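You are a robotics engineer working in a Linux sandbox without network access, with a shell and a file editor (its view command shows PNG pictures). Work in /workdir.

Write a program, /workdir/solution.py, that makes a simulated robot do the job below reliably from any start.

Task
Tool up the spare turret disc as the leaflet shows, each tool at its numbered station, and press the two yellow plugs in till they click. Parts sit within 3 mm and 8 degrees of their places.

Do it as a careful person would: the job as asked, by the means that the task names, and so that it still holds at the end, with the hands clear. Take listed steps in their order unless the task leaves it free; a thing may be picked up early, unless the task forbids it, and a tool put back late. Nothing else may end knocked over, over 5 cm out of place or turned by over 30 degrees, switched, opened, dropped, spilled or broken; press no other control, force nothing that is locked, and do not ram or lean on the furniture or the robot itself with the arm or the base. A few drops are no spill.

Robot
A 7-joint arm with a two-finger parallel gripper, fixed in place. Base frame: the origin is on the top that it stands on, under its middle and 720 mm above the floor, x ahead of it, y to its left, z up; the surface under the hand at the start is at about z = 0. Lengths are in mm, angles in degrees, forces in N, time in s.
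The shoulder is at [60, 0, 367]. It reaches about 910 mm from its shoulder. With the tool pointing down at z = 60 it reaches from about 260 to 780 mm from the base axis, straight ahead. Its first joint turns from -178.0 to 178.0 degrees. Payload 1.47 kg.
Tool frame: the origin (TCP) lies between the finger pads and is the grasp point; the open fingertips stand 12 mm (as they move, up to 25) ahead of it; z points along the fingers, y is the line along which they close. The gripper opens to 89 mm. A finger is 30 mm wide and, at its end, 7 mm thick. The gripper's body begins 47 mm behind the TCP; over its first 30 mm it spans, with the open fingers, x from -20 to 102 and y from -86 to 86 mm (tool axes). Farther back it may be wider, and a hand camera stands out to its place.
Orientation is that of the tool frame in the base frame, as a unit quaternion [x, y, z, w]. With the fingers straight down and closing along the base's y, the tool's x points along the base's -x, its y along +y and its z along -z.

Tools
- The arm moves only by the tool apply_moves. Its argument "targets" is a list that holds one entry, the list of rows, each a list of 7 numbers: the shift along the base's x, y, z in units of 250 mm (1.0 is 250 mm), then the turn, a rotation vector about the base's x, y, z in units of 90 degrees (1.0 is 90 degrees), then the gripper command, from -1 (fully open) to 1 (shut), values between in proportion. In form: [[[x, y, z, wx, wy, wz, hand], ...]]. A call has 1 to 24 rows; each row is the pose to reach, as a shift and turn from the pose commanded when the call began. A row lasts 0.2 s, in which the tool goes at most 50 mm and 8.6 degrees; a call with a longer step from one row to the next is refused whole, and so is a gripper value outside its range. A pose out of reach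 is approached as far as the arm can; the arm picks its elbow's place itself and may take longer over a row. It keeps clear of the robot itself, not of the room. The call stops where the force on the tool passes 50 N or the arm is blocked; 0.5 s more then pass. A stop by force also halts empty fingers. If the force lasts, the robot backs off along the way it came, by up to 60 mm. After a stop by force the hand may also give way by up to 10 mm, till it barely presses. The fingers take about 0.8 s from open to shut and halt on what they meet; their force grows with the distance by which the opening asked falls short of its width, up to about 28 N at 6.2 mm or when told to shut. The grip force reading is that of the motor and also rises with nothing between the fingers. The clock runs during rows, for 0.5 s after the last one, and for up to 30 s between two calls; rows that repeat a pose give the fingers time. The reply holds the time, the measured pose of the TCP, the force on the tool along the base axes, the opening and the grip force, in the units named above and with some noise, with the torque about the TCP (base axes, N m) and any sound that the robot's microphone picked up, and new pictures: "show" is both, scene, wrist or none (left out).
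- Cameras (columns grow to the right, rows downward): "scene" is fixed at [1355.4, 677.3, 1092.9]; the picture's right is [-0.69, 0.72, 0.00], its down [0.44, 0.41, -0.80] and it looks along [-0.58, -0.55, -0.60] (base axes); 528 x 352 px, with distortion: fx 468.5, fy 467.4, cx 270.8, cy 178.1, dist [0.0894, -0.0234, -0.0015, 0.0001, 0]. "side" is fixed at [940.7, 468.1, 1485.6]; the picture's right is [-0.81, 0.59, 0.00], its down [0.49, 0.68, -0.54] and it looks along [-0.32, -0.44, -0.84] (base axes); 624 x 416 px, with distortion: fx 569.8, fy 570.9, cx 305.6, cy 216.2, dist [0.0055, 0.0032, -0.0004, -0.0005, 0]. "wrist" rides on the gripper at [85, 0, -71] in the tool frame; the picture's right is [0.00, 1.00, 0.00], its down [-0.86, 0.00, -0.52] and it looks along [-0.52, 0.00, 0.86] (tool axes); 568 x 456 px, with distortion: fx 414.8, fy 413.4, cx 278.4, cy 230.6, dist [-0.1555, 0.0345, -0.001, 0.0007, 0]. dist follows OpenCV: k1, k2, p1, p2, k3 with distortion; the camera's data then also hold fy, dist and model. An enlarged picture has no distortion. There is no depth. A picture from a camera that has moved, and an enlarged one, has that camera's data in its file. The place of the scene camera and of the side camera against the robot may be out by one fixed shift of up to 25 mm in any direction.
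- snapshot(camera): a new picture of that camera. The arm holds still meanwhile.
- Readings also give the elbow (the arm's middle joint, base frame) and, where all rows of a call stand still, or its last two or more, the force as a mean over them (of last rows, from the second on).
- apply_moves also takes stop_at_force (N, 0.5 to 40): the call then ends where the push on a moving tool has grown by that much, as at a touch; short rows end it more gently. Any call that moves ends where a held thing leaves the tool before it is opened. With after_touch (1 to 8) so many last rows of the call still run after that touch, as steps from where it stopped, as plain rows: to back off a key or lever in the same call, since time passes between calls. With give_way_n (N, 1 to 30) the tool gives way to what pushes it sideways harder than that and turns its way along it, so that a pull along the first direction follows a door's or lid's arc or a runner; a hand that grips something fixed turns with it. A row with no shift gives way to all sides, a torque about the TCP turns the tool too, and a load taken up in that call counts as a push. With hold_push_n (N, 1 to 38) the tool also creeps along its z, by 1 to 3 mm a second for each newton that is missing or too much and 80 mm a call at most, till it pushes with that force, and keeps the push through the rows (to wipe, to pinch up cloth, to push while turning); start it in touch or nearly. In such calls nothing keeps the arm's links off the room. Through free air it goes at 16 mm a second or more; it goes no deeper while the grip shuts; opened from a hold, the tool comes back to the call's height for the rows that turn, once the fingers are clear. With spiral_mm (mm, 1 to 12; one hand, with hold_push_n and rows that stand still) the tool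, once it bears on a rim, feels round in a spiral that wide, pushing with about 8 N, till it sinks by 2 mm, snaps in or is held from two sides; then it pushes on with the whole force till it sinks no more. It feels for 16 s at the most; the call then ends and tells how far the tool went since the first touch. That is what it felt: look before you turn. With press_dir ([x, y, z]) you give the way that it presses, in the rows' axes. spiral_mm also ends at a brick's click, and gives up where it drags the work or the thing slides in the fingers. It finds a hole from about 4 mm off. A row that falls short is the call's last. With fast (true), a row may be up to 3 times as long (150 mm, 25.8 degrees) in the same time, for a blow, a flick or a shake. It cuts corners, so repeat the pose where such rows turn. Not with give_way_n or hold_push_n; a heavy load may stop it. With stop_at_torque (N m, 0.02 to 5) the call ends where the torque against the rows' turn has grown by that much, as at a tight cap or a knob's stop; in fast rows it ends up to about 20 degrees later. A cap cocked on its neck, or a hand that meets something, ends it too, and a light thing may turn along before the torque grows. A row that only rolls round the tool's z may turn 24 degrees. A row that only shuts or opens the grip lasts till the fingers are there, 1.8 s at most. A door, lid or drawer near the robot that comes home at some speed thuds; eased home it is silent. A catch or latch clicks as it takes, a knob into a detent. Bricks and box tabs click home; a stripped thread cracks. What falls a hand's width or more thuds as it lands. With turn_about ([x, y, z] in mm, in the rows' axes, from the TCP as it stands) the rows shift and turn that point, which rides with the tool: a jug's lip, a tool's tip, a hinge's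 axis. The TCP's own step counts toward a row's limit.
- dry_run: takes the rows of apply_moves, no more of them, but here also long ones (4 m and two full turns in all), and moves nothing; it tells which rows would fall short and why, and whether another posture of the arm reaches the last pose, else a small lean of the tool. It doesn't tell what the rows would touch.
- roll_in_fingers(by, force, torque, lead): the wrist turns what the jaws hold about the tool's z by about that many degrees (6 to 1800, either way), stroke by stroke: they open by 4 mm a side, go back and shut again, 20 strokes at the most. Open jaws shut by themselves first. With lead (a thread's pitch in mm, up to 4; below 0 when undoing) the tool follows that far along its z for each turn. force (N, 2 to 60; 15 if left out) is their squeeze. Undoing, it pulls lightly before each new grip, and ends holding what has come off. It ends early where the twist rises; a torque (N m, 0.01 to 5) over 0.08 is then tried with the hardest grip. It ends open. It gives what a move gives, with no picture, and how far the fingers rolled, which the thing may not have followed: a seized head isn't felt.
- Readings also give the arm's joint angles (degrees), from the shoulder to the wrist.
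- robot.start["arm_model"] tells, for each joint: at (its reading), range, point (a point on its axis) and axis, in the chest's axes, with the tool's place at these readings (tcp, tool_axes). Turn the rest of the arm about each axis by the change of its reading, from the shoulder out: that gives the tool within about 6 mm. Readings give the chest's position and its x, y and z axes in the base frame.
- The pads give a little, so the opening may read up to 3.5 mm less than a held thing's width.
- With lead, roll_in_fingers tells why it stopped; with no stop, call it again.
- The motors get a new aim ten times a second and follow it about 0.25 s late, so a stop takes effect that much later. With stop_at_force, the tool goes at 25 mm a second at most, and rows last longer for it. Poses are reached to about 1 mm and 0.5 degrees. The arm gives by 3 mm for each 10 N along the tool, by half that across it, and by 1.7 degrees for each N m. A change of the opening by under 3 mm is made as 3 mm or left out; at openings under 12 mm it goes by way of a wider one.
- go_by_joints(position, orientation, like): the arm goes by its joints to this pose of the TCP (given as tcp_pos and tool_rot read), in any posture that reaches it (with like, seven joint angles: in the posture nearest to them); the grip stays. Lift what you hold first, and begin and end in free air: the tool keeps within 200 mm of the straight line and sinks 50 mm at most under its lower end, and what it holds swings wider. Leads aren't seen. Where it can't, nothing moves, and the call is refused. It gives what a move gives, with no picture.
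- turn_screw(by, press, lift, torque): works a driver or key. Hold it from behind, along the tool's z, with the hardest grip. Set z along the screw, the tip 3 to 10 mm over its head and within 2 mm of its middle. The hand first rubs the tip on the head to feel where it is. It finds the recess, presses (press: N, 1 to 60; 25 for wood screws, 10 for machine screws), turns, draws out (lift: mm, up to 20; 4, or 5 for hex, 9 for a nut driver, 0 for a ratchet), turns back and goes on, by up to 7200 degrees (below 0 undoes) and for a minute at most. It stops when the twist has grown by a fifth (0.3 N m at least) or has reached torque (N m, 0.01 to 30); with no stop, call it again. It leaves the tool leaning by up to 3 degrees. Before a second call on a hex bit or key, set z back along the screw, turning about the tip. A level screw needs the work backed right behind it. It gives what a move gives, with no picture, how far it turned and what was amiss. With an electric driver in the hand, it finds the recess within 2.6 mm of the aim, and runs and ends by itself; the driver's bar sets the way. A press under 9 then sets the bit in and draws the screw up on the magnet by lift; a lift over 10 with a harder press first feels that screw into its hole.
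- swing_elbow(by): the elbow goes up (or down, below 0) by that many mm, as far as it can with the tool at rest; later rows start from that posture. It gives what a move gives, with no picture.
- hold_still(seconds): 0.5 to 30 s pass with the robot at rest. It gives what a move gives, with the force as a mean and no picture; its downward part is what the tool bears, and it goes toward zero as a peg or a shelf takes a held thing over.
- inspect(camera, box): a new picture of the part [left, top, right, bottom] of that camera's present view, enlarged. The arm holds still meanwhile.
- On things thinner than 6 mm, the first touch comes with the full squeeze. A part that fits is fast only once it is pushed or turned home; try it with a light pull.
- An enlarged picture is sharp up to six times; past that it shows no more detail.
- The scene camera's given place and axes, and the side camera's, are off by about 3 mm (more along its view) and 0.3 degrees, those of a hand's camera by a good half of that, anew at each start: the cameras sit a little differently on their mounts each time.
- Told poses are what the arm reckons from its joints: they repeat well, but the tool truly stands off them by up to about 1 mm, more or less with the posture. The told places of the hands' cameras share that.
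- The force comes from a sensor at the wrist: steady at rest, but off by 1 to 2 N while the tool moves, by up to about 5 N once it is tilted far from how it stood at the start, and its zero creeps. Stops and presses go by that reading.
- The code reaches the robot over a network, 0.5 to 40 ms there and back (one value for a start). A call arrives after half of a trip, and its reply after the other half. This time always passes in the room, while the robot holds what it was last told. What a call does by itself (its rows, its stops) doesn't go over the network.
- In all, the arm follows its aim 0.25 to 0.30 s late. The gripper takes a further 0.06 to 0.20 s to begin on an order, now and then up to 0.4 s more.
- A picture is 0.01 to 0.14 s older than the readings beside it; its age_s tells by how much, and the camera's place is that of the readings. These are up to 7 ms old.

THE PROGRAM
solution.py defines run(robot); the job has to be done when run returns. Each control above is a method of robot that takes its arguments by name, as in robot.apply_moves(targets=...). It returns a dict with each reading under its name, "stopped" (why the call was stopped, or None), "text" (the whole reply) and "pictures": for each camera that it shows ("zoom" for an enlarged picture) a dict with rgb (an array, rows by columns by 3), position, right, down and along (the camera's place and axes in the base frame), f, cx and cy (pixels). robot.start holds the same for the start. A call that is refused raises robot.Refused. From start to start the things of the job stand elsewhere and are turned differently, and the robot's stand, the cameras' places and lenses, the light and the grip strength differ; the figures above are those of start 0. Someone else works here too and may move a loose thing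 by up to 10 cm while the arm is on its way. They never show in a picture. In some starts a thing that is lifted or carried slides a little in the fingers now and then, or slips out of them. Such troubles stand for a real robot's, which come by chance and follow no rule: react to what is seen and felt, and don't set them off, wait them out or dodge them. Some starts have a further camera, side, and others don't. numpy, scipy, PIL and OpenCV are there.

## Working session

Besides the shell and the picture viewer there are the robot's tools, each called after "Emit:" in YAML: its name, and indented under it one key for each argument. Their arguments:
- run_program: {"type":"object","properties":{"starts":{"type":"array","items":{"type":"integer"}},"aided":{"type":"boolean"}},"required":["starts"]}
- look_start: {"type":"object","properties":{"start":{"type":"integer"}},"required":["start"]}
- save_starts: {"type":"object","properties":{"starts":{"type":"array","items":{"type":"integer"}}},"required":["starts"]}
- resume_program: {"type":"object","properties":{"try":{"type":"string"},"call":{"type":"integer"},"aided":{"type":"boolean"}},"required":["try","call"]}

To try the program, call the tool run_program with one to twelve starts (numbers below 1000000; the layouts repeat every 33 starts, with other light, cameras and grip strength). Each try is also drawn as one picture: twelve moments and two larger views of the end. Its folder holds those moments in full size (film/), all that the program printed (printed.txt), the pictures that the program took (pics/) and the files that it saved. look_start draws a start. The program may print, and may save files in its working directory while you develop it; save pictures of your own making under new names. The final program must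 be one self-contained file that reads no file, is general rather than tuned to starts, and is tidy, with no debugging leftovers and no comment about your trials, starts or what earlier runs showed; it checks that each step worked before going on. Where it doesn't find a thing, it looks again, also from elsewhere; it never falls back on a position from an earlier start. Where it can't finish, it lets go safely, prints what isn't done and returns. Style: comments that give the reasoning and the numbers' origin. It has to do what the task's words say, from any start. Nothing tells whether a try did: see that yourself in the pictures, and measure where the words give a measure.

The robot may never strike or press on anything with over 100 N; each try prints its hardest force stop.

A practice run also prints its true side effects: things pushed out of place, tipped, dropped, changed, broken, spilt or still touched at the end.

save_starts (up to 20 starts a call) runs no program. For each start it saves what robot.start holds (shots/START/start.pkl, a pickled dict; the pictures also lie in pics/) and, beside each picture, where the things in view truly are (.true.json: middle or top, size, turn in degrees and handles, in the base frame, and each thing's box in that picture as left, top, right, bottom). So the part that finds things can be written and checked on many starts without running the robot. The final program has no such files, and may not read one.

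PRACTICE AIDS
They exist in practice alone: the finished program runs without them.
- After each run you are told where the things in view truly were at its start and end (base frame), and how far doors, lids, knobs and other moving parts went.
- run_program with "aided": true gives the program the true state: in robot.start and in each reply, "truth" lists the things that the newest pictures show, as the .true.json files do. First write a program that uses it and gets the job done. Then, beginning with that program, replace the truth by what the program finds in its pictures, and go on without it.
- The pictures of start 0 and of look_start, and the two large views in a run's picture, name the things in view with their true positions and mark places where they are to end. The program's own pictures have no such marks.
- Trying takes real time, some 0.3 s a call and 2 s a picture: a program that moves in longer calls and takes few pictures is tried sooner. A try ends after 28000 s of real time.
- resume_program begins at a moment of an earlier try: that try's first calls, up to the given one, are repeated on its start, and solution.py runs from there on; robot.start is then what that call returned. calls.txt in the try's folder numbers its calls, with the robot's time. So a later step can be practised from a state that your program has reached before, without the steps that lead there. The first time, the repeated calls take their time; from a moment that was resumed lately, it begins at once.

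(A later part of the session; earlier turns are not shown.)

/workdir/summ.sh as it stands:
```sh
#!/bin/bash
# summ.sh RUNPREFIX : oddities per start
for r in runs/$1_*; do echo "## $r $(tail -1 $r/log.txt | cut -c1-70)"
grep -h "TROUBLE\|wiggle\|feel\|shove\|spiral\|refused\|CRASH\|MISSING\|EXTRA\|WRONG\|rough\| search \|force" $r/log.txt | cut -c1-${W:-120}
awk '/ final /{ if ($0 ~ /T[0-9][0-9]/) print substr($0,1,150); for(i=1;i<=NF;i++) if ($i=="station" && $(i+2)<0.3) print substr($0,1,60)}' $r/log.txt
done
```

Emit:
run_program:
  starts: [71,72,73,74,75,76,77,78,79,80,81]
  aided: true

```text
start 71: the program ran to its end; ended at 794 s after 446 calls; force stops 0; side effects: none; picture: runs/035_start71/film.png
truly, at the start (base frame, mm): round tool holder middle [304.0, 237.0, 32.0], turned 83.0 degrees; brass reducing sleeve middle [306.0, -208.0, 19.0], turned 121.0 degrees; spot drill middle [207.0, -127.0, 45.0], turned -135.0 degrees; round tool holder middle [732.0, 252.0, 32.0], turned -107.0 degrees; brass reducing sleeve middle [97.0, -230.0, 19.0], turned -25.0 degrees; twist drill middle [286.0, -47.0, 66.0], turned -135.0 degrees; round tool holder middle [807.0, 359.0, 32.0], turned 58.0 degrees; brass reducing sleeve middle [272.0, -127.0, 19.0], turned 62.0 degrees; countersink middle [168.0, -166.0, 49.0], turned -135.0 degrees; round tool holder middle [566.0, 528.0, 32.0], turned 61.0 degrees; brass reducing sleeve middle [456.0, -117.0, 19.0], turned -104.0 degrees; thread tap middle [247.0, -87.0, 56.0], turned -135.0 degrees; square turning holder middle [411.0, 315.0, 14.0], turned 115.0 degrees; square turning holder middle [676.0, 119.0, 33.0], turned 30.0 degrees; yellow blanking plug middle [642.0, 303.0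, 39.0], turned -135.0 degrees; yellow blanking plug middle [689.0, 349.0, 39.0], turned -135.0 degrees
truly, at the end (base frame, mm): round tool holder middle [473.0, 21.0, 52.0], turned 60.0 degrees; brass reducing sleeve middle [346.0, 148.0, 77.0], turned -165.0 degrees; spot drill middle [346.0, 148.0, 96.0], turned -33.0 degrees; round tool holder middle [347.0, 21.0, 52.0], turned -149.0 degrees; brass reducing sleeve middle [474.0, 148.0, 77.0], turned 76.0 degrees; twist drill middle [347.0, 21.0, 117.0], turned -121.0 degrees; round tool holder middle [346.0, 148.0, 52.0], turned -104.0 degrees; brass reducing sleeve middle [347.0, 21.0, 77.0], turned 113.0 degrees; countersink middle [473.0, 21.0, 100.0], turned -79.0 degrees; round tool holder middle [474.0, 148.0, 52.0], turned 69.0 degrees; brass reducing sleeve middle [473.0, 21.0, 77.0], turned -85.0 degrees; thread tap middle [473.0, 148.0, 107.0], turned -43.0 degrees; square turning holder middle [515.0, 86.0, 53.0], turned 1.0 degrees; square turning holder middle [305.0, 85.0, 53.0], turned -180.0 degrees; yellow blanking plug middle [410.0, 175.0, 53.0], turned -126.0 degrees; yellow blanking plug middle [410.0, -5.0, 53.0], turned -159.0 degrees
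square holder at station 6: the square holder slipped out of the fingers
The disc is tooled up.

start 72: the program ran to its end; ended at 743 s after 413 calls; force stops 0; side effects: none; picture: runs/035_start72/film.png
truly, at the start (base frame, mm): round tool holder middle [309.0, -418.0, 32.0], turned 123.0 degrees; brass reducing sleeve middle [-84.0, -277.0, 19.0], turned -133.0 degrees; spot drill middle [-93.0, -236.0, 45.0], turned 180.0 degrees; round tool holder middle [435.0, 21.0, 32.0], turned -109.0 degrees; brass reducing sleeve middle [-218.0, -257.0, 19.0], turned -119.0 degrees; twist drill middle [19.0, -236.0, 66.0], turned 180.0 degrees; round tool holder middle [676.0, -257.0, 32.0], turned 78.0 degrees; brass reducing sleeve middle [-93.0, -164.0, 25.0], turned 180.0 degrees; countersink middle [-130.0, -365.0, 44.0], turned 152.0 degrees; round tool holder middle [575.0, -54.0, 32.0], turned 17.0 degrees; brass reducing sleeve middle [21.0, -318.0, 19.0], turned 70.0 degrees; thread tap middle [-37.0, -236.0, 56.0], turned 180.0 degrees; square turning holder middle [684.0, -138.0, 33.0], turned 53.0 degrees; square turning holder middle [337.0, -305.0, 33.0], turned 58.0 degrees; yellow blanking plug middle [518.0, -240.0, 39.0], turned 180.0 degrees; yellow blanking plug middle [584.0, -240.0, 39.0], turned 180.0 degrees
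truly, at the end (base frame, mm): round tool holder middle [200.0, -320.0, 52.0], turned 89.0 degrees; brass reducing sleeve middle [110.0, -230.0, 77.0], turned -115.0 degrees; spot drill middle [200.0, -139.0, 96.0], turned -106.0 degrees; round tool holder middle [200.0, -140.0, 52.0], turned -123.0 degrees; brass reducing sleeve middle [200.0, -139.0, 77.0], turned -33.0 degrees; twist drill middle [110.0, -230.0, 117.0], turned -151.0 degrees; round tool holder middle [110.0, -230.0, 52.0], turned 94.0 degrees; brass reducing sleeve middle [290.0, -230.0, 77.0], turned -119.0 degrees; countersink middle [200.0, -320.0, 100.0], turned -147.0 degrees; round tool holder middle [290.0, -230.0, 52.0], turned -44.0 degrees; brass reducing sleeve middle [200.0, -320.0, 77.0], turned 104.0 degrees; thread tap middle [290.0, -230.0, 107.0], turned -78.0 degrees; square turning holder middle [274.0, -304.0, 53.0], turned -45.0 degrees; square turning holder middle [126.0, -156.0, 53.0], turned 135.0 degrees; yellow blanking plug middle [136.0, -294.0, 53.0], turned 138.0 degrees; yellow blanking plug middle [264.0, -166.0, 53.0], turned 163.0 degrees
The disc is tooled up.

start 73: the program ran to its end; ended at 712 s after 403 calls; force stops 0; side effects: none; picture: runs/035_start73/film.png
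truly, at the start (base frame, mm): round tool holder middle [471.0, -103.0, 32.0], turned 82.0 degrees; brass reducing sleeve middle [-60.0, -367.0, 19.0], turned -105.0 degrees; spot drill middle [7.0, -286.0, 45.0], turned 180.0 degrees; round tool holder middle [499.0, -494.0, 32.0], turned 84.0 degrees; brass reducing sleeve middle [36.0, -384.0, 19.0], turned -1.0 degrees; twist drill middle [119.0, -286.0, 66.0], turned 180.0 degrees; round tool holder middle [424.0, -461.0, 32.0], turned 62.0 degrees; brass reducing sleeve middle [264.0, -97.0, 19.0], turned 10.0 degrees; countersink middle [-143.0, -226.0, 44.0], turned -136.0 degrees; round tool holder middle [762.0, -184.0, 32.0], turned 107.0 degrees; brass reducing sleeve middle [-49.0, -214.0, 25.0], turned 180.0 degrees; thread tap middle [63.0, -286.0, 56.0], turned 180.0 degrees; square turning holder middle [639.0, -55.0, 33.0], turned 24.0 degrees; square turning holder middle [657.0, -483.0, 33.0], turned -108.0 degrees; yellow blanking plug middle [618.0, -290.0, 39.0], turned 180.0 degrees; yellow blanking plug middle [684.0, -290.0, 39.0], turned 180.0 degrees
truly, at the end (base frame, mm): round tool holder middle [300.0, -370.0, 52.0], turned 74.0 degrees; brass reducing sleeve middle [299.0, -190.0, 77.0], turned -52.0 degrees; spot drill middle [300.0, -190.0, 96.0], turned -91.0 degrees; round tool holder middle [210.0, -280.0, 52.0], turned 75.0 degrees; brass reducing sleeve middle [299.0, -370.0, 77.0], turned 29.0 degrees; twist drill middle [210.0, -279.0, 117.0], turned -163.0 degrees; round tool holder middle [300.0, -190.0, 52.0], turned 76.0 degrees; brass reducing sleeve middle [210.0, -279.0, 77.0], turned 28.0 degrees; countersink middle [300.0, -370.0, 100.0], turned -66.0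 degrees; round tool holder middle [390.0, -280.0, 52.0], turned 48.0 degrees; brass reducing sleeve middle [390.0, -280.0, 77.0], turned -107.0 degrees; thread tap middle [390.0, -279.0, 107.0], turned 179.0 degrees; square turning holder middle [226.0, -206.0, 53.0], turned 135.0 degrees; square turning holder middle [374.0, -354.0, 53.0], turned -46.0 degrees; yellow blanking plug middle [236.0, -344.0, 53.0], turned 147.0 degrees; yellow blanking plug middle [364.0, -216.0, 53.0], turned 170.0 degrees
sleeve at station 5: the sleeve slipped out of the fingers
The disc is tooled up.

start 74: the program ran to its end; ended at 780 s after 433 calls; force stops 0; side effects: none; picture: runs/035_start74/film.png
truly, at the start (base frame, mm): round tool holder middle [526.0, -49.0, 32.0], turned -9.0 degrees; brass reducing sleeve middle [57.0, -366.0, 19.0], turned 62.0 degrees; spot drill middle [7.0, -286.0, 45.0], turned -180.0 degrees; round tool holder middle [610.0, -87.0, 32.0], turned 124.0 degrees; brass reducing sleeve middle [63.0, -214.0, 25.0], turned -180.0 degrees; twist drill middle [119.0, -286.0, 66.0], turned -180.0 degrees; round tool holder middle [692.0, -71.0, 32.0], turned 54.0 degrees; brass reducing sleeve middle [280.0, -140.0, 19.0], turned -125.0 degrees; countersink middle [-119.0, -291.0, 44.0], turned -54.0 degrees; round tool holder middle [368.0, -435.0, 32.0], turned 9.0 degrees; brass reducing sleeve middle [-86.0, -381.0, 19.0], turned 60.0 degrees; thread tap middle [63.0, -286.0, 56.0], turned 180.0 degrees; square turning holder middle [520.0, -400.0, 33.0], turned -65.0 degrees; square turning holder middle [420.0, -142.0, 18.0], turned -166.0 degrees; yellow blanking plug middle [618.0, -290.0, 39.0], turned -180.0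 degrees; yellow blanking plug middle [684.0, -290.0, 39.0], turned -180.0 degrees
truly, at the end (base frame, mm): round tool holder middle [210.0, -280.0, 52.0], turned 45.0 degrees; brass reducing sleeve middle [300.0, -370.0, 77.0], turned 92.0 degrees; spot drill middle [300.0, -190.0, 96.0], turned -102.0 degrees; round tool holder middle [390.0, -280.0, 52.0], turned 68.0 degrees; brass reducing sleeve middle [211.0, -280.0, 77.0], turned -137.0 degrees; twist drill middle [211.0, -280.0, 117.0], turned -162.0 degrees; round tool holder middle [300.0, -190.0, 52.0], turned 26.0 degrees; brass reducing sleeve middle [300.0, -190.0, 77.0], turned -74.0 degrees; countersink middle [300.0, -370.0, 100.0], turned 0.0 degrees; round tool holder middle [300.0, -370.0, 52.0], turned 29.0 degrees; brass reducing sleeve middle [390.0, -280.0, 77.0], turned 118.0 degrees; thread tap middle [389.0, -280.0, 107.0], turned -90.0 degrees; square turning holder middle [226.0, -206.0, 53.0], turned 135.0 degrees; square turning holder middle [375.0, -354.0, 53.0], turned -45.0 degrees; yellow blanking plug middle [236.0, -344.0, 53.0], turned 145.0 degrees; yellow blanking plug middle [364.0, -216.0, 53.0], turned -179.0 degrees
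countersink at station 5: the countersink slipped out of the fingers
The disc is tooled up.

start 75: the program ran to its end; ended at 826 s after 459 calls; force stops 0; side effects: none; picture: runs/035_start75/film.png
truly, at the start (base frame, mm): round tool holder middle [383.0, 359.0, 32.0], turned -92.0 degrees; brass reducing sleeve middle [529.0, -105.0, 19.0], turned 15.0 degrees; spot drill middle [207.0, -127.0, 45.0], turned -135.0 degrees; round tool holder middle [702.0, 155.0, 32.0], turned -119.0 degrees; brass reducing sleeve middle [103.0, -258.0, 19.0], turned -109.0 degrees; twist drill middle [286.0, -47.0, 66.0], turned -135.0 degrees; round tool holder middle [528.0, 534.0, 32.0], turned 58.0 degrees; brass reducing sleeve middle [245.0, -284.0, 19.0], turned 34.0 degrees; countersink middle [323.0, -245.0, 44.0], turned 36.0 degrees; round tool holder middle [423.0, 389.0, 32.0], turned -82.0 degrees; brass reducing sleeve middle [371.0, -129.0, 19.0], turned 42.0 degrees; thread tap middle [247.0, -87.0, 56.0], turned -135.0 degrees; square turning holder middle [603.0, -16.0, 33.0], turned 15.0 degrees; square turning holder middle [777.0, 377.0, 33.0], turned 15.0 degrees; yellow blanking plug middle [642.0, 303.0, 39.0], turned -135.0 degrees; yellow blanking plug middle [689.0, 349.0, 39.0], turned -135.0 degrees
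truly, at the end (base frame, mm): round tool holder middle [346.0, 22.0, 52.0], turned 166.0 degrees; brass reducing sleeve middle [347.0, 22.0, 77.0], turned 27.0 degrees; spot drill middle [347.0, 148.0, 96.0], turned -42.0 degrees; round tool holder middle [474.0, 149.0, 52.0], turned 38.0 degrees; brass reducing sleeve middle [474.0, 148.0, 77.0], turned -15.0 degrees; twist drill middle [347.0, 22.0, 117.0], turned -117.0 degrees; round tool holder middle [474.0, 22.0, 52.0], turned 30.0 degrees; brass reducing sleeve middle [474.0, 22.0, 77.0], turned 93.0 degrees; countersink middle [474.0, 22.0, 100.0], turned 85.0 degrees; round tool holder middle [347.0, 149.0, 52.0], turned -92.0 degrees; brass reducing sleeve middle [347.0, 148.0, 77.0], turned 93.0 degrees; thread tap middle [474.0, 148.0, 107.0], turned -43.0 degrees; square turning holder middle [305.0, 85.0, 53.0], turned -180.0 degrees; square turning holder middle [515.0, 85.0, 53.0], turned -1.0 degrees; yellow blanking plug middle [410.0, 175.0, 53.0], turned -128.0 degrees; yellow blanking plug middle [410.0, -5.0, 53.0], turned -171.0 degrees
The disc is tooled up.

start 76: the program ran to its end; ended at 755 s after 422 calls; force stops 0; side effects: none; picture: runs/035_start76/film.png
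truly, at the start (base frame, mm): round tool holder middle [765.0, -273.0, 32.0], turned -93.0 degrees; brass reducing sleeve middle [69.0, -214.0, 25.0], turned 180.0 degrees; spot drill middle [-43.0, -286.0, 45.0], turned 180.0 degrees; round tool holder middle [400.0, -63.0, 32.0], turned 132.0 degrees; brass reducing sleeve middle [122.0, -436.0, 19.0], turned 104.0 degrees; twist drill middle [69.0, -286.0, 66.0], turned 180.0 degrees; round tool holder middle [287.0, -72.0, 32.0], turned 118.0 degrees; brass reducing sleeve middle [329.0, -132.0, 19.0], turned -73.0 degrees; countersink middle [-159.0, -251.0, 44.0], turned 150.0 degrees; round tool holder middle [545.0, -443.0, 32.0], turned 130.0 degrees; brass reducing sleeve middle [-58.0, -413.0, 19.0], turned 178.0 degrees; thread tap middle [13.0, -286.0, 56.0], turned 180.0 degrees; square turning holder middle [458.0, -385.0, 18.0], turned -149.0 degrees; square turning holder middle [625.0, -132.0, 33.0], turned 60.0 degrees; yellow blanking plug middle [568.0, -290.0, 39.0], turned 180.0 degrees; yellow blanking plug middle [634.0, -290.0, 39.0], turned 180.0 degrees
truly, at the end (base frame, mm): round tool holder middle [250.0, -190.0, 52.0], turned 62.0 degrees; brass reducing sleeve middle [340.0, -280.0, 77.0], turned -153.0 degrees; spot drill middle [250.0, -191.0, 96.0], turned -95.0 degrees; round tool holder middle [250.0, -370.0, 52.0], turned 57.0 degrees; brass reducing sleeve middle [250.0, -370.0, 77.0], turned 128.0 degrees; twist drill middle [160.0, -280.0, 117.0], turned -162.0 degrees; round tool holder middle [160.0, -280.0, 52.0], turned 65.0 degrees; brass reducing sleeve middle [160.0, -281.0, 77.0], turned -161.0 degrees; countersink middle [250.0, -370.0, 100.0], turned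 -149.0 degrees; round tool holder middle [340.0, -280.0, 52.0], turned 105.0 degrees; brass reducing sleeve middle [250.0, -191.0, 77.0], turned -118.0 degrees; thread tap middle [340.0, -280.0, 107.0], turned -90.0 degrees; square turning holder middle [324.0, -355.0, 53.0], turned -44.0 degrees; square turning holder middle [176.0, -206.0, 53.0], turned 135.0 degrees; yellow blanking plug middle [186.0, -344.0, 53.0], turned 132.0 degrees; yellow blanking plug middle [314.0, -217.0, 53.0], turned 157.0 degrees
The disc is tooled up.

start 77: the program ran to its end; ended at 747 s after 428 calls; force stops 0; side effects: none; picture: runs/035_start77/film.png
truly, at the start (base frame, mm): round tool holder middle [540.0, -102.0, 32.0], turned -20.0 degrees; brass reducing sleeve middle [113.0, -283.0, 19.0], turned -45.0 degrees; spot drill middle [57.0, -236.0, 45.0], turned -180.0 degrees; round tool holder middle [492.0, -13.0, 32.0], turned -132.0 degrees; brass reducing sleeve middle [266.0, -60.0, 19.0], turned -90.0 degrees; twist drill middle [169.0, -236.0, 66.0], turned -180.0 degrees; round tool holder middle [592.0, -416.0, 32.0], turned -57.0 degrees; brass reducing sleeve middle [44.0, -402.0, 19.0], turned 144.0 degrees; countersink middle [254.0, -393.0, 44.0], turned -35.0 degrees; round tool holder middle [518.0, -331.0, 32.0], turned -84.0 degrees; brass reducing sleeve middle [-33.0, -416.0, 19.0], turned -157.0 degrees; thread tap middle [113.0, -236.0, 56.0], turned 180.0 degrees; square turning holder middle [335.0, -75.0, 33.0], turned -101.0 degrees; square turning holder middle [753.0, -62.0, 33.0], turned 92.0 degrees; yellow blanking plug middle [668.0, -240.0, 39.0], turned -180.0 degrees; yellow blanking plug middle [734.0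, -240.0, 39.0], turned -180.0 degrees
truly, at the end (base frame, mm): round tool holder middle [350.0, -140.0, 52.0], turned 40.0 degrees; brass reducing sleeve middle [260.0, -229.0, 77.0], turned -3.0 degrees; spot drill middle [351.0, -140.0, 96.0], turned -85.0 degrees; round tool holder middle [260.0, -230.0, 52.0], turned -124.0 degrees; brass reducing sleeve middle [350.0, -319.0, 77.0], turned -119.0 degrees; twist drill middle [260.0, -229.0, 117.0], turned -162.0 degrees; round tool holder middle [440.0, -230.0, 52.0], turned -161.0 degrees; brass reducing sleeve middle [440.0, -230.0, 77.0], turned -161.0 degrees; countersink middle [350.0, -319.0, 100.0], turned -19.0 degrees; round tool holder middle [350.0, -320.0, 52.0], turned -77.0 degrees; brass reducing sleeve middle [351.0, -140.0, 77.0], turned -74.0 degrees; thread tap middle [440.0, -230.0, 107.0], turned -89.0 degrees; square turning holder middle [424.0, -305.0, 53.0], turned -45.0 degrees; square turning holder middle [276.0, -156.0, 53.0], turned 135.0 degrees; yellow blanking plug middle [286.0, -294.0, 53.0], turned 160.0 degrees; yellow blanking plug middle [414.0, -166.0, 53.0], turned 173.0 degrees
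round holder at station 1: the round holder slipped out of the fingers
round holder at station 1: the round holder is no longer where it was
The disc is tooled up.

start 78: the program ran to its end; ended at 744 s after 413 calls; force stops 1, the hardest at 50 N; side effects: none; picture: runs/035_start78/film.png
truly, at the start (base frame, mm): round tool holder middle [436.0, -160.0, 38.0], turned 180.0 degrees; brass reducing sleeve middle [262.0, -83.0, 19.0], turned -145.0 degrees; spot drill middle [-43.0, -236.0, 45.0], turned 180.0 degrees; round tool holder middle [331.0, -9.0, 32.0], turned -154.0 degrees; brass reducing sleeve middle [-63.0, -386.0, 19.0], turned 47.0 degrees; twist drill middle [69.0, -236.0, 66.0], turned 180.0 degrees; round tool holder middle [418.0, 0.0, 32.0], turned 72.0 degrees; brass reducing sleeve middle [-108.0, -287.0, 19.0], turned -139.0 degrees; countersink middle [91.0, -305.0, 44.0], turned -120.0 degrees; round tool holder middle [531.0, -439.0, 32.0], turned -38.0 degrees; brass reducing sleeve middle [20.0, -406.0, 19.0], turned 4.0 degrees; thread tap middle [13.0, -236.0, 56.0], turned 180.0 degrees; square turning holder middle [417.0, -358.0, 18.0], turned -63.0 degrees; square turning holder middle [752.0, -265.0, 33.0], turned 72.0 degrees; yellow blanking plug middle [568.0, -240.0, 39.0], turned 180.0 degrees; yellow blanking plug middle [634.0, -240.0, 39.0], turned 180.0 degrees
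truly, at the end (base frame, mm): round tool holder middle [160.0, -230.0, 52.0], turned 139.0 degrees; brass reducing sleeve middle [249.0, -141.0, 77.0], turned -94.0 degrees; spot drill middle [249.0, -141.0, 96.0], turned -92.0 degrees; round tool holder middle [340.0, -230.0, 52.0], turned 139.0 degrees; brass reducing sleeve middle [250.0, -320.0, 77.0], turned 91.0 degrees; twist drill middle [160.0, -230.0, 117.0], turned -146.0 degrees; round tool holder middle [250.0, -320.0, 52.0], turned 45.0 degrees; brass reducing sleeve middle [160.0, -230.0, 77.0], turned -102.0 degrees; countersink middle [250.0, -320.0, 100.0], turned -90.0 degrees; round tool holder middle [250.0, -140.0, 52.0], turned -39.0 degrees; brass reducing sleeve middle [340.0, -231.0, 77.0], turned 49.0 degrees; thread tap middle [340.0, -231.0, 107.0], turned -88.0 degrees; square turning holder middle [324.0, -304.0, 53.0], turned -45.0 degrees; square turning holder middle [176.0, -156.0, 53.0], turned 136.0 degrees; yellow blanking plug middle [186.0, -294.0, 53.0], turned 139.0 degrees; yellow blanking plug middle [314.0, -167.0, 53.0], turned 171.0 degrees
The disc is tooled up.

start 79: the program ran to its end; ended at 1096 s after 569 calls; force stops 0; side effects: none; picture: runs/035_start79/film.png
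truly, at the start (base frame, mm): round tool holder middle [430.0, -172.0, 20.0], turned 144.0 degrees; round tool holder middle [411.0, -378.0, 40.0], turned -111.0 degrees; twist drill middle [119.0, -286.0, 66.0], turned 180.0 degrees; round tool holder middle [498.0, -67.0, 32.0], turned -97.0 degrees; countersink middle [-82.0, -410.0, 44.0], turned -4.0 degrees; round tool holder middle [760.0, -131.0, 32.0], turned -23.0 degrees; brass reducing sleeve middle [165.0, -443.0, 19.0], turned 126.0 degrees; thread tap middle [63.0, -286.0, 56.0], turned 180.0 degrees; square turning holder middle [656.0, -437.0, 33.0], turned -94.0 degrees; square turning holder middle [535.0, -358.0, 33.0], turned 57.0 degrees; yellow blanking plug middle [618.0, -290.0, 39.0], turned 180.0 degrees; yellow blanking plug middle [684.0, -290.0, 39.0], turned 180.0 degrees; leaflet middle [421.0, -604.0, 133.0], turned -176.0 degrees
truly, at the end (base frame, mm): round tool holder middle [210.0, -280.0, 52.0], turned 150.0 degrees; brass reducing sleeve middle [390.0, -281.0, 77.0], turned 31.0 degrees; spot drill middle [299.0, -191.0, 96.0], turned -97.0 degrees; round tool holder middle [390.0, -280.0, 52.0], turned -108.0 degrees; brass reducing sleeve middle [299.0, -371.0, 77.0], turned 96.0 degrees; twist drill middle [209.0, -280.0, 117.0], turned -163.0 degrees; round tool holder middle [300.0, -370.0, 52.0], turned -144.0 degrees; brass reducing sleeve middle [209.0, -280.0, 77.0], turned 115.0 degrees; countersink middle [299.0, -370.0, 100.0], turned 44.0 degrees; round tool holder middle [300.0, -190.0, 52.0], turned -22.0 degrees; brass reducing sleeve middle [299.0, -190.0, 77.0], turned 151.0 degrees; thread tap middle [390.0, -280.0, 107.0], turned 178.0 degrees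; square turning holder middle [226.0, -206.0, 53.0], turned 135.0 degrees; square turning holder middle [535.0, -358.0, 33.0], turned 57.0 degrees; yellow blanking plug middle [236.0, -344.0, 53.0], turned 149.0 degrees; yellow blanking plug middle [364.0, -217.0, 53.0], turned -180.0 degrees
square holder at station 6: another part lies in the way
square holder at station 6: another part lies in the way
square holder at station 6: another part lies in the way
square holder at station 6: another part lies in the way
square holder at station 6: another part lies in the way
Not done: square holder at station 6

start 80: the program ran to its end; ended at 791 s after 439 calls; force stops 0; side effects: none; picture: runs/035_start80/film.png
truly, at the start (base frame, mm): round tool holder middle [331.0, 340.0, 32.0], turned -69.0 degrees; brass reducing sleeve middle [298.0, -172.0, 19.0], turned -113.0 degrees; spot drill middle [172.0, -162.0, 45.0], turned -135.0 degrees; round tool holder middle [461.0, 169.0, 36.0], turned -120.0 degrees; brass reducing sleeve middle [247.0, -249.0, 19.0], turned -121.0 degrees; twist drill middle [251.0, -83.0, 66.0], turned -135.0 degrees; round tool holder middle [345.0, 250.0, 32.0], turned 43.0 degrees; brass reducing sleeve middle [177.0, 83.0, 19.0], turned 104.0 degrees; countersink middle [441.0, -98.0, 44.0], turned 41.0 degrees; round tool holder middle [745.0, 358.0, 32.0], turned 121.0 degrees; brass reducing sleeve middle [134.0, -322.0, 19.0], turned 151.0 degrees; thread tap middle [211.0, -122.0, 56.0], turned -135.0 degrees; square turning holder middle [591.0, 30.0, 33.0], turned -127.0 degrees; square turning holder middle [498.0, 436.0, 33.0], turned 143.0 degrees; yellow blanking plug middle [607.0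, 267.0, 39.0], turned -135.0 degrees; yellow blanking plug middle [653.0, 314.0, 39.0], turned -135.0 degrees
truly, at the end (base frame, mm): round tool holder middle [438.0, 113.0, 52.0], turned -82.0 degrees; brass reducing sleeve middle [438.0, -14.0, 77.0], turned -76.0 degrees; spot drill middle [312.0, 113.0, 96.0], turned -44.0 degrees; round tool holder middle [439.0, -14.0, 52.0], turned -139.0 degrees; brass reducing sleeve middle [312.0, -15.0, 77.0], turned -74.0 degrees; twist drill middle [311.0, -15.0, 117.0], turned -111.0 degrees; round tool holder middle [311.0, -14.0, 52.0], turned -47.0 degrees; brass reducing sleeve middle [439.0, 113.0, 77.0], turned 73.0 degrees; countersink middle [438.0, -14.0, 100.0], turned 59.0 degrees; round tool holder middle [311.0, 113.0, 52.0], turned 14.0 degrees; brass reducing sleeve middle [312.0, 113.0, 77.0], turned -102.0 degrees; thread tap middle [439.0, 113.0, 107.0], turned -42.0 degrees; square turning holder middle [270.0, 50.0, 53.0], turned -180.0 degrees; square turning holder middle [480.0, 50.0, 53.0], turned 0.0 degrees; yellow blanking plug middle [375.0, -40.0, 53.0], turned -155.0 degrees; yellow blanking plug middle [375.0, 140.0, 53.0], turned -138.0 degrees
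round holder at station 5: the fingers did not get hold of the round holder
The disc is tooled up.

start 81: the program ran to its end; ended at 1165 s after 642 calls; force stops 0; side effects: none; picture: runs/035_start81/film.png
truly, at the start (base frame, mm): round tool holder middle [486.0, 373.0, 32.0], turned -36.0 degrees; brass reducing sleeve middle [164.0, 22.0, 19.0], turned -116.0 degrees; round tool holder middle [775.0, 285.0, 32.0], turned 60.0 degrees; brass reducing sleeve middle [333.0, -258.0, 19.0], turned 92.0 degrees; twist drill middle [251.0, -153.0, 66.0], turned -135.0 degrees; round tool holder middle [287.0, 196.0, 32.0], turned -115.0 degrees; brass reducing sleeve middle [176.0, -293.0, 19.0], turned -80.0 degrees; countersink middle [298.0, -310.0, 44.0], turned -134.0 degrees; round tool holder middle [779.0, 150.0, 32.0], turned -63.0 degrees; brass reducing sleeve middle [-3.0, -262.0, 19.0], turned -101.0 degrees; thread tap middle [211.0, -193.0, 56.0], turned -135.0 degrees; square turning holder middle [666.0, 97.0, 18.0], turned -129.0 degrees; square turning holder middle [415.0, 264.0, 35.0], turned -90.0 degrees; yellow blanking plug middle [607.0, 197.0, 39.0], turned -135.0 degrees; yellow blanking plug middle [653.0, 243.0, 39.0], turned -135.0 degrees; leaflet middle [691.0, -121.0, 133.0], turned -136.0 degrees
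truly, at the end (base frame, mm): round tool holder middle [311.0, 42.0, 52.0], turned 159.0 degrees; brass reducing sleeve middle [438.0, 42.0, 77.0], turned -125.0 degrees; spot drill middle [311.0, 42.0, 96.0], turned -39.0 degrees; round tool holder middle [438.0, -85.0, 52.0], turned 64.0 degrees; brass reducing sleeve middle [311.0, 42.0, 77.0], turned 175.0 degrees; twist drill middle [311.0, -85.0, 117.0], turned -109.0 degrees; round tool holder middle [438.0, 42.0, 52.0], turned -144.0 degrees; brass reducing sleeve middle [311.0, -85.0, 77.0], turned -24.0 degrees; countersink middle [439.0, -85.0, 100.0], turned -32.0 degrees; round tool holder middle [311.0, -85.0, 52.0], turned -41.0 degrees; brass reducing sleeve middle [438.0, -85.0, 77.0], turned -16.0 degrees; thread tap middle [438.0, 42.0, 107.0], turned -51.0 degrees; square turning holder middle [480.0, -22.0, 53.0], turned 0.0 degrees; square turning holder middle [270.0, -22.0, 53.0], turned -180.0 degrees; yellow blanking plug middle [375.0, -111.0, 53.0], turned -175.0 degrees; yellow blanking plug middle [375.0, 69.0, 53.0], turned -146.0 degrees
round holder at station 5: the round holder slipped out of the fingers
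round holder at station 5: the round holder slipped out of the fingers
sleeve at station 5: the sleeve slipped out of the fingers
sleeve at station 1: the fingers did not get hold of the sleeve
countersink at station 5: the countersink slipped out of the fingers
The disc is tooled up.
```

```bash
cd /workdir && wc -l src/*.py && ./summ.sh 035 | head -150
```

```text
   352 src/10_geom.py
   180 src/20_models.py
   347 src/30_vision.py
   279 src/35_scene.py
   230 src/40_arm.py
   277 src/50_plan.py
   562 src/60_job.py
    79 src/90_dev.py
    21 src/collect1.py
    47 src/explore_lib.py
  2374 total
## runs/035_start71 446  794.1 end: real 1365.72 cpu 189.34 MB 228
 51  119.9 left after spiral 5.52
105  209.1 wiggle 3 4.00
106  212.1 left after wiggle -0.96
129  251.9 wiggle 3 0.00
131  255.4 wiggle 6 0.40
134  258.7 feel 0.30 True
135  260.3 feel -0.70 True
138  263.4 TROUBLE the square holder slipped out of the fingers
## runs/035_start72 413  743.3 end: real 1292.23 cpu 180.51 MB 217
 49  108.8 left after spiral 8.38
 56  122.2 left after spiral 5.40
 82  166.0 left after spiral 8.41
 89  181.4 left after spiral 8.77
223  410.4 wiggle 3 2.80
224  413.4 left after wiggle -0.24
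## runs/035_start73 403  712.4 end: real 1245.72 cpu 170.26 MB 216
210  375.0 TROUBLE the sleeve slipped out of the fingers
## runs/035_start74 433  779.6 end: real 1257.47 cpu 158.42 MB 220
 48  113.7 left after spiral 5.43
 74  161.4 left after spiral 6.27
125  253.7 wiggle 3 2.80
126  256.6 left after wiggle -0.97
333  616.3 TROUBLE the countersink slipped out of the fingers
## runs/035_start75 459  825.8 end: real 1332.62 cpu 172.83 MB 226
 77  164.3 left after spiral 8.78
 84  177.7 left after spiral 8.65
## runs/035_start76 422  755.2 end: real 1309.62 cpu 177.26 MB 219
 49  110.1 left after spiral 5.68
 75  153.8 left after spiral 9.02
 77  156.0 feel 0.85 True
 78  157.4 feel -1.63 True
 87  171.1 left after spiral 8.28
113  214.0 wiggle 3 1.20
115  217.5 wiggle 6 3.10
116  220.3 left after wiggle 0.81
184  343.7 wiggle 3 2.90
185  346.3 left after wiggle 0.55
230  429.6 wiggle 3 3.10
231  432.4 left after wiggle -0.20
319  579.6 wiggle 3 3.50
320  581.6 left after wiggle 3.78
## runs/035_start77 428  747.0 end: real 1304.55 cpu 175.67 MB 215
 48  110.5 left after spiral 5.90
 99  190.0 wiggle 3 2.80
100  191.0 left after wiggle -0.32
156  285.4 TROUBLE the round holder slipped out of the fingers
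167  305.7 TROUBLE the round holder is no longer where it was
## runs/035_start78 413  744.2 end: real 1280.61 cpu 178.79 MB 218
 49  107.9 left after spiral 8.56
 56  119.8 left after spiral 5.82
 82  163.5 left after spiral 8.79
 89  178.2 left after spiral 7.65
178  329.0 wiggle 3 2.50
179  331.8 left after wiggle -0.05
221  407.7 wiggle 3 2.90
222  410.8 left after wiggle 0.28
223  411.6   .. stops so far: 1, the hardest at 50 N stopped in row 1: the force on the tool passed its limit at 50 N (t
336  616.6   .. stops so far: 1, the hardest at 50 N stopped in row 20: the force on the tool changed by as much as was 
403  729.0   .. stops so far: 1, the hardest at 50 N stopped in row 20: the force on the tool changed by as much as was 
## runs/035_start79 569 1096.0 end: real 1805.69 cpu 344.13 MB 259
 74  155.6 left after spiral 8.51
 81  168.6 left after spiral 5.16
107  213.4 wiggle 3 1.00
109  216.9 wiggle 6 2.30
110  219.9 left after wiggle -1.33
117  229.8 TROUBLE another part lies in the way
122  241.4 TROUBLE another part lies in the way
127  252.2 TROUBLE another part lies in the way
132  264.1 TROUBLE another part lies in the way
137  273.8 TROUBLE another part lies in the way
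162  306.2 kept 24 search pics [46, 47, 48, 49, 50, 51, 52, 53, 54, 55, 56, 57]
162  306.2     search spot drill [   7 -286   45] e[-3.2 -3.4 -0.7] T0/0 dy0 (492.36 0.48 0.41)
200  415.7 kept 28 search pics [64, 65, 66, 67, 68, 69, 70, 71, 72, 73, 74, 75]
512  995.8 kept 98 search pics [167, 168, 169, 170, 171, 172, 173, 174, 175, 176, 177, 178]
549 1052.8 kept 102 search pics [185, 186, 187, 188, 189, 190, 191, 192, 193, 194, 195, 196]
## runs/035_start80 439  790.8 end: real 1340.38 cpu 196.49 MB 227
 50  118.3 left after spiral 9.31
 52  120.6 feel 1.21 True
 53  122.2 feel -2.10 True
113  212.4 wiggle 3 3.50
114  215.0 left after wiggle 1.47
152  286.1 TROUBLE the fingers did not get hold of the round holder
193  362.8 wiggle 3 1.50
195  366.4 wiggle 6 3.90
196  369.6 left after wiggle -0.17
## runs/035_start81 641 1164.6 end: real 1767.23 cpu 255.73 MB 274
 28   39.3 refused [-4 -25 0 154 -0 50 -0]
 50  113.6 left after spiral 8.78
 57  125.5 left after spiral 6.04
 83  170.9 left after spiral 8.93
137  273.9 wiggle 3 1.40
139  277.4 wiggle 6 4.00
140  280.2 left after wiggle 1.28
203  397.4 TROUBLE the round holder slipped out of the fingers
220  423.5 TROUBLE the round holder slipped out of the fingers
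362  676.5 TROUBLE the sleeve slipped out of the fingers
401  740.2 TROUBLE the fingers did not get hold of the sleeve
491  888.3 TROUBLE the countersink slipped out of the fingers
520  934.7 kept 98 search pics [143, 144, 145, 146, 147, 148, 149, 150, 151, 152, 153, 154]
520  934.7     search EXTRA spot drill [339.3 -67.3 89.8] T8 (158.03 0.16 0.43)
```

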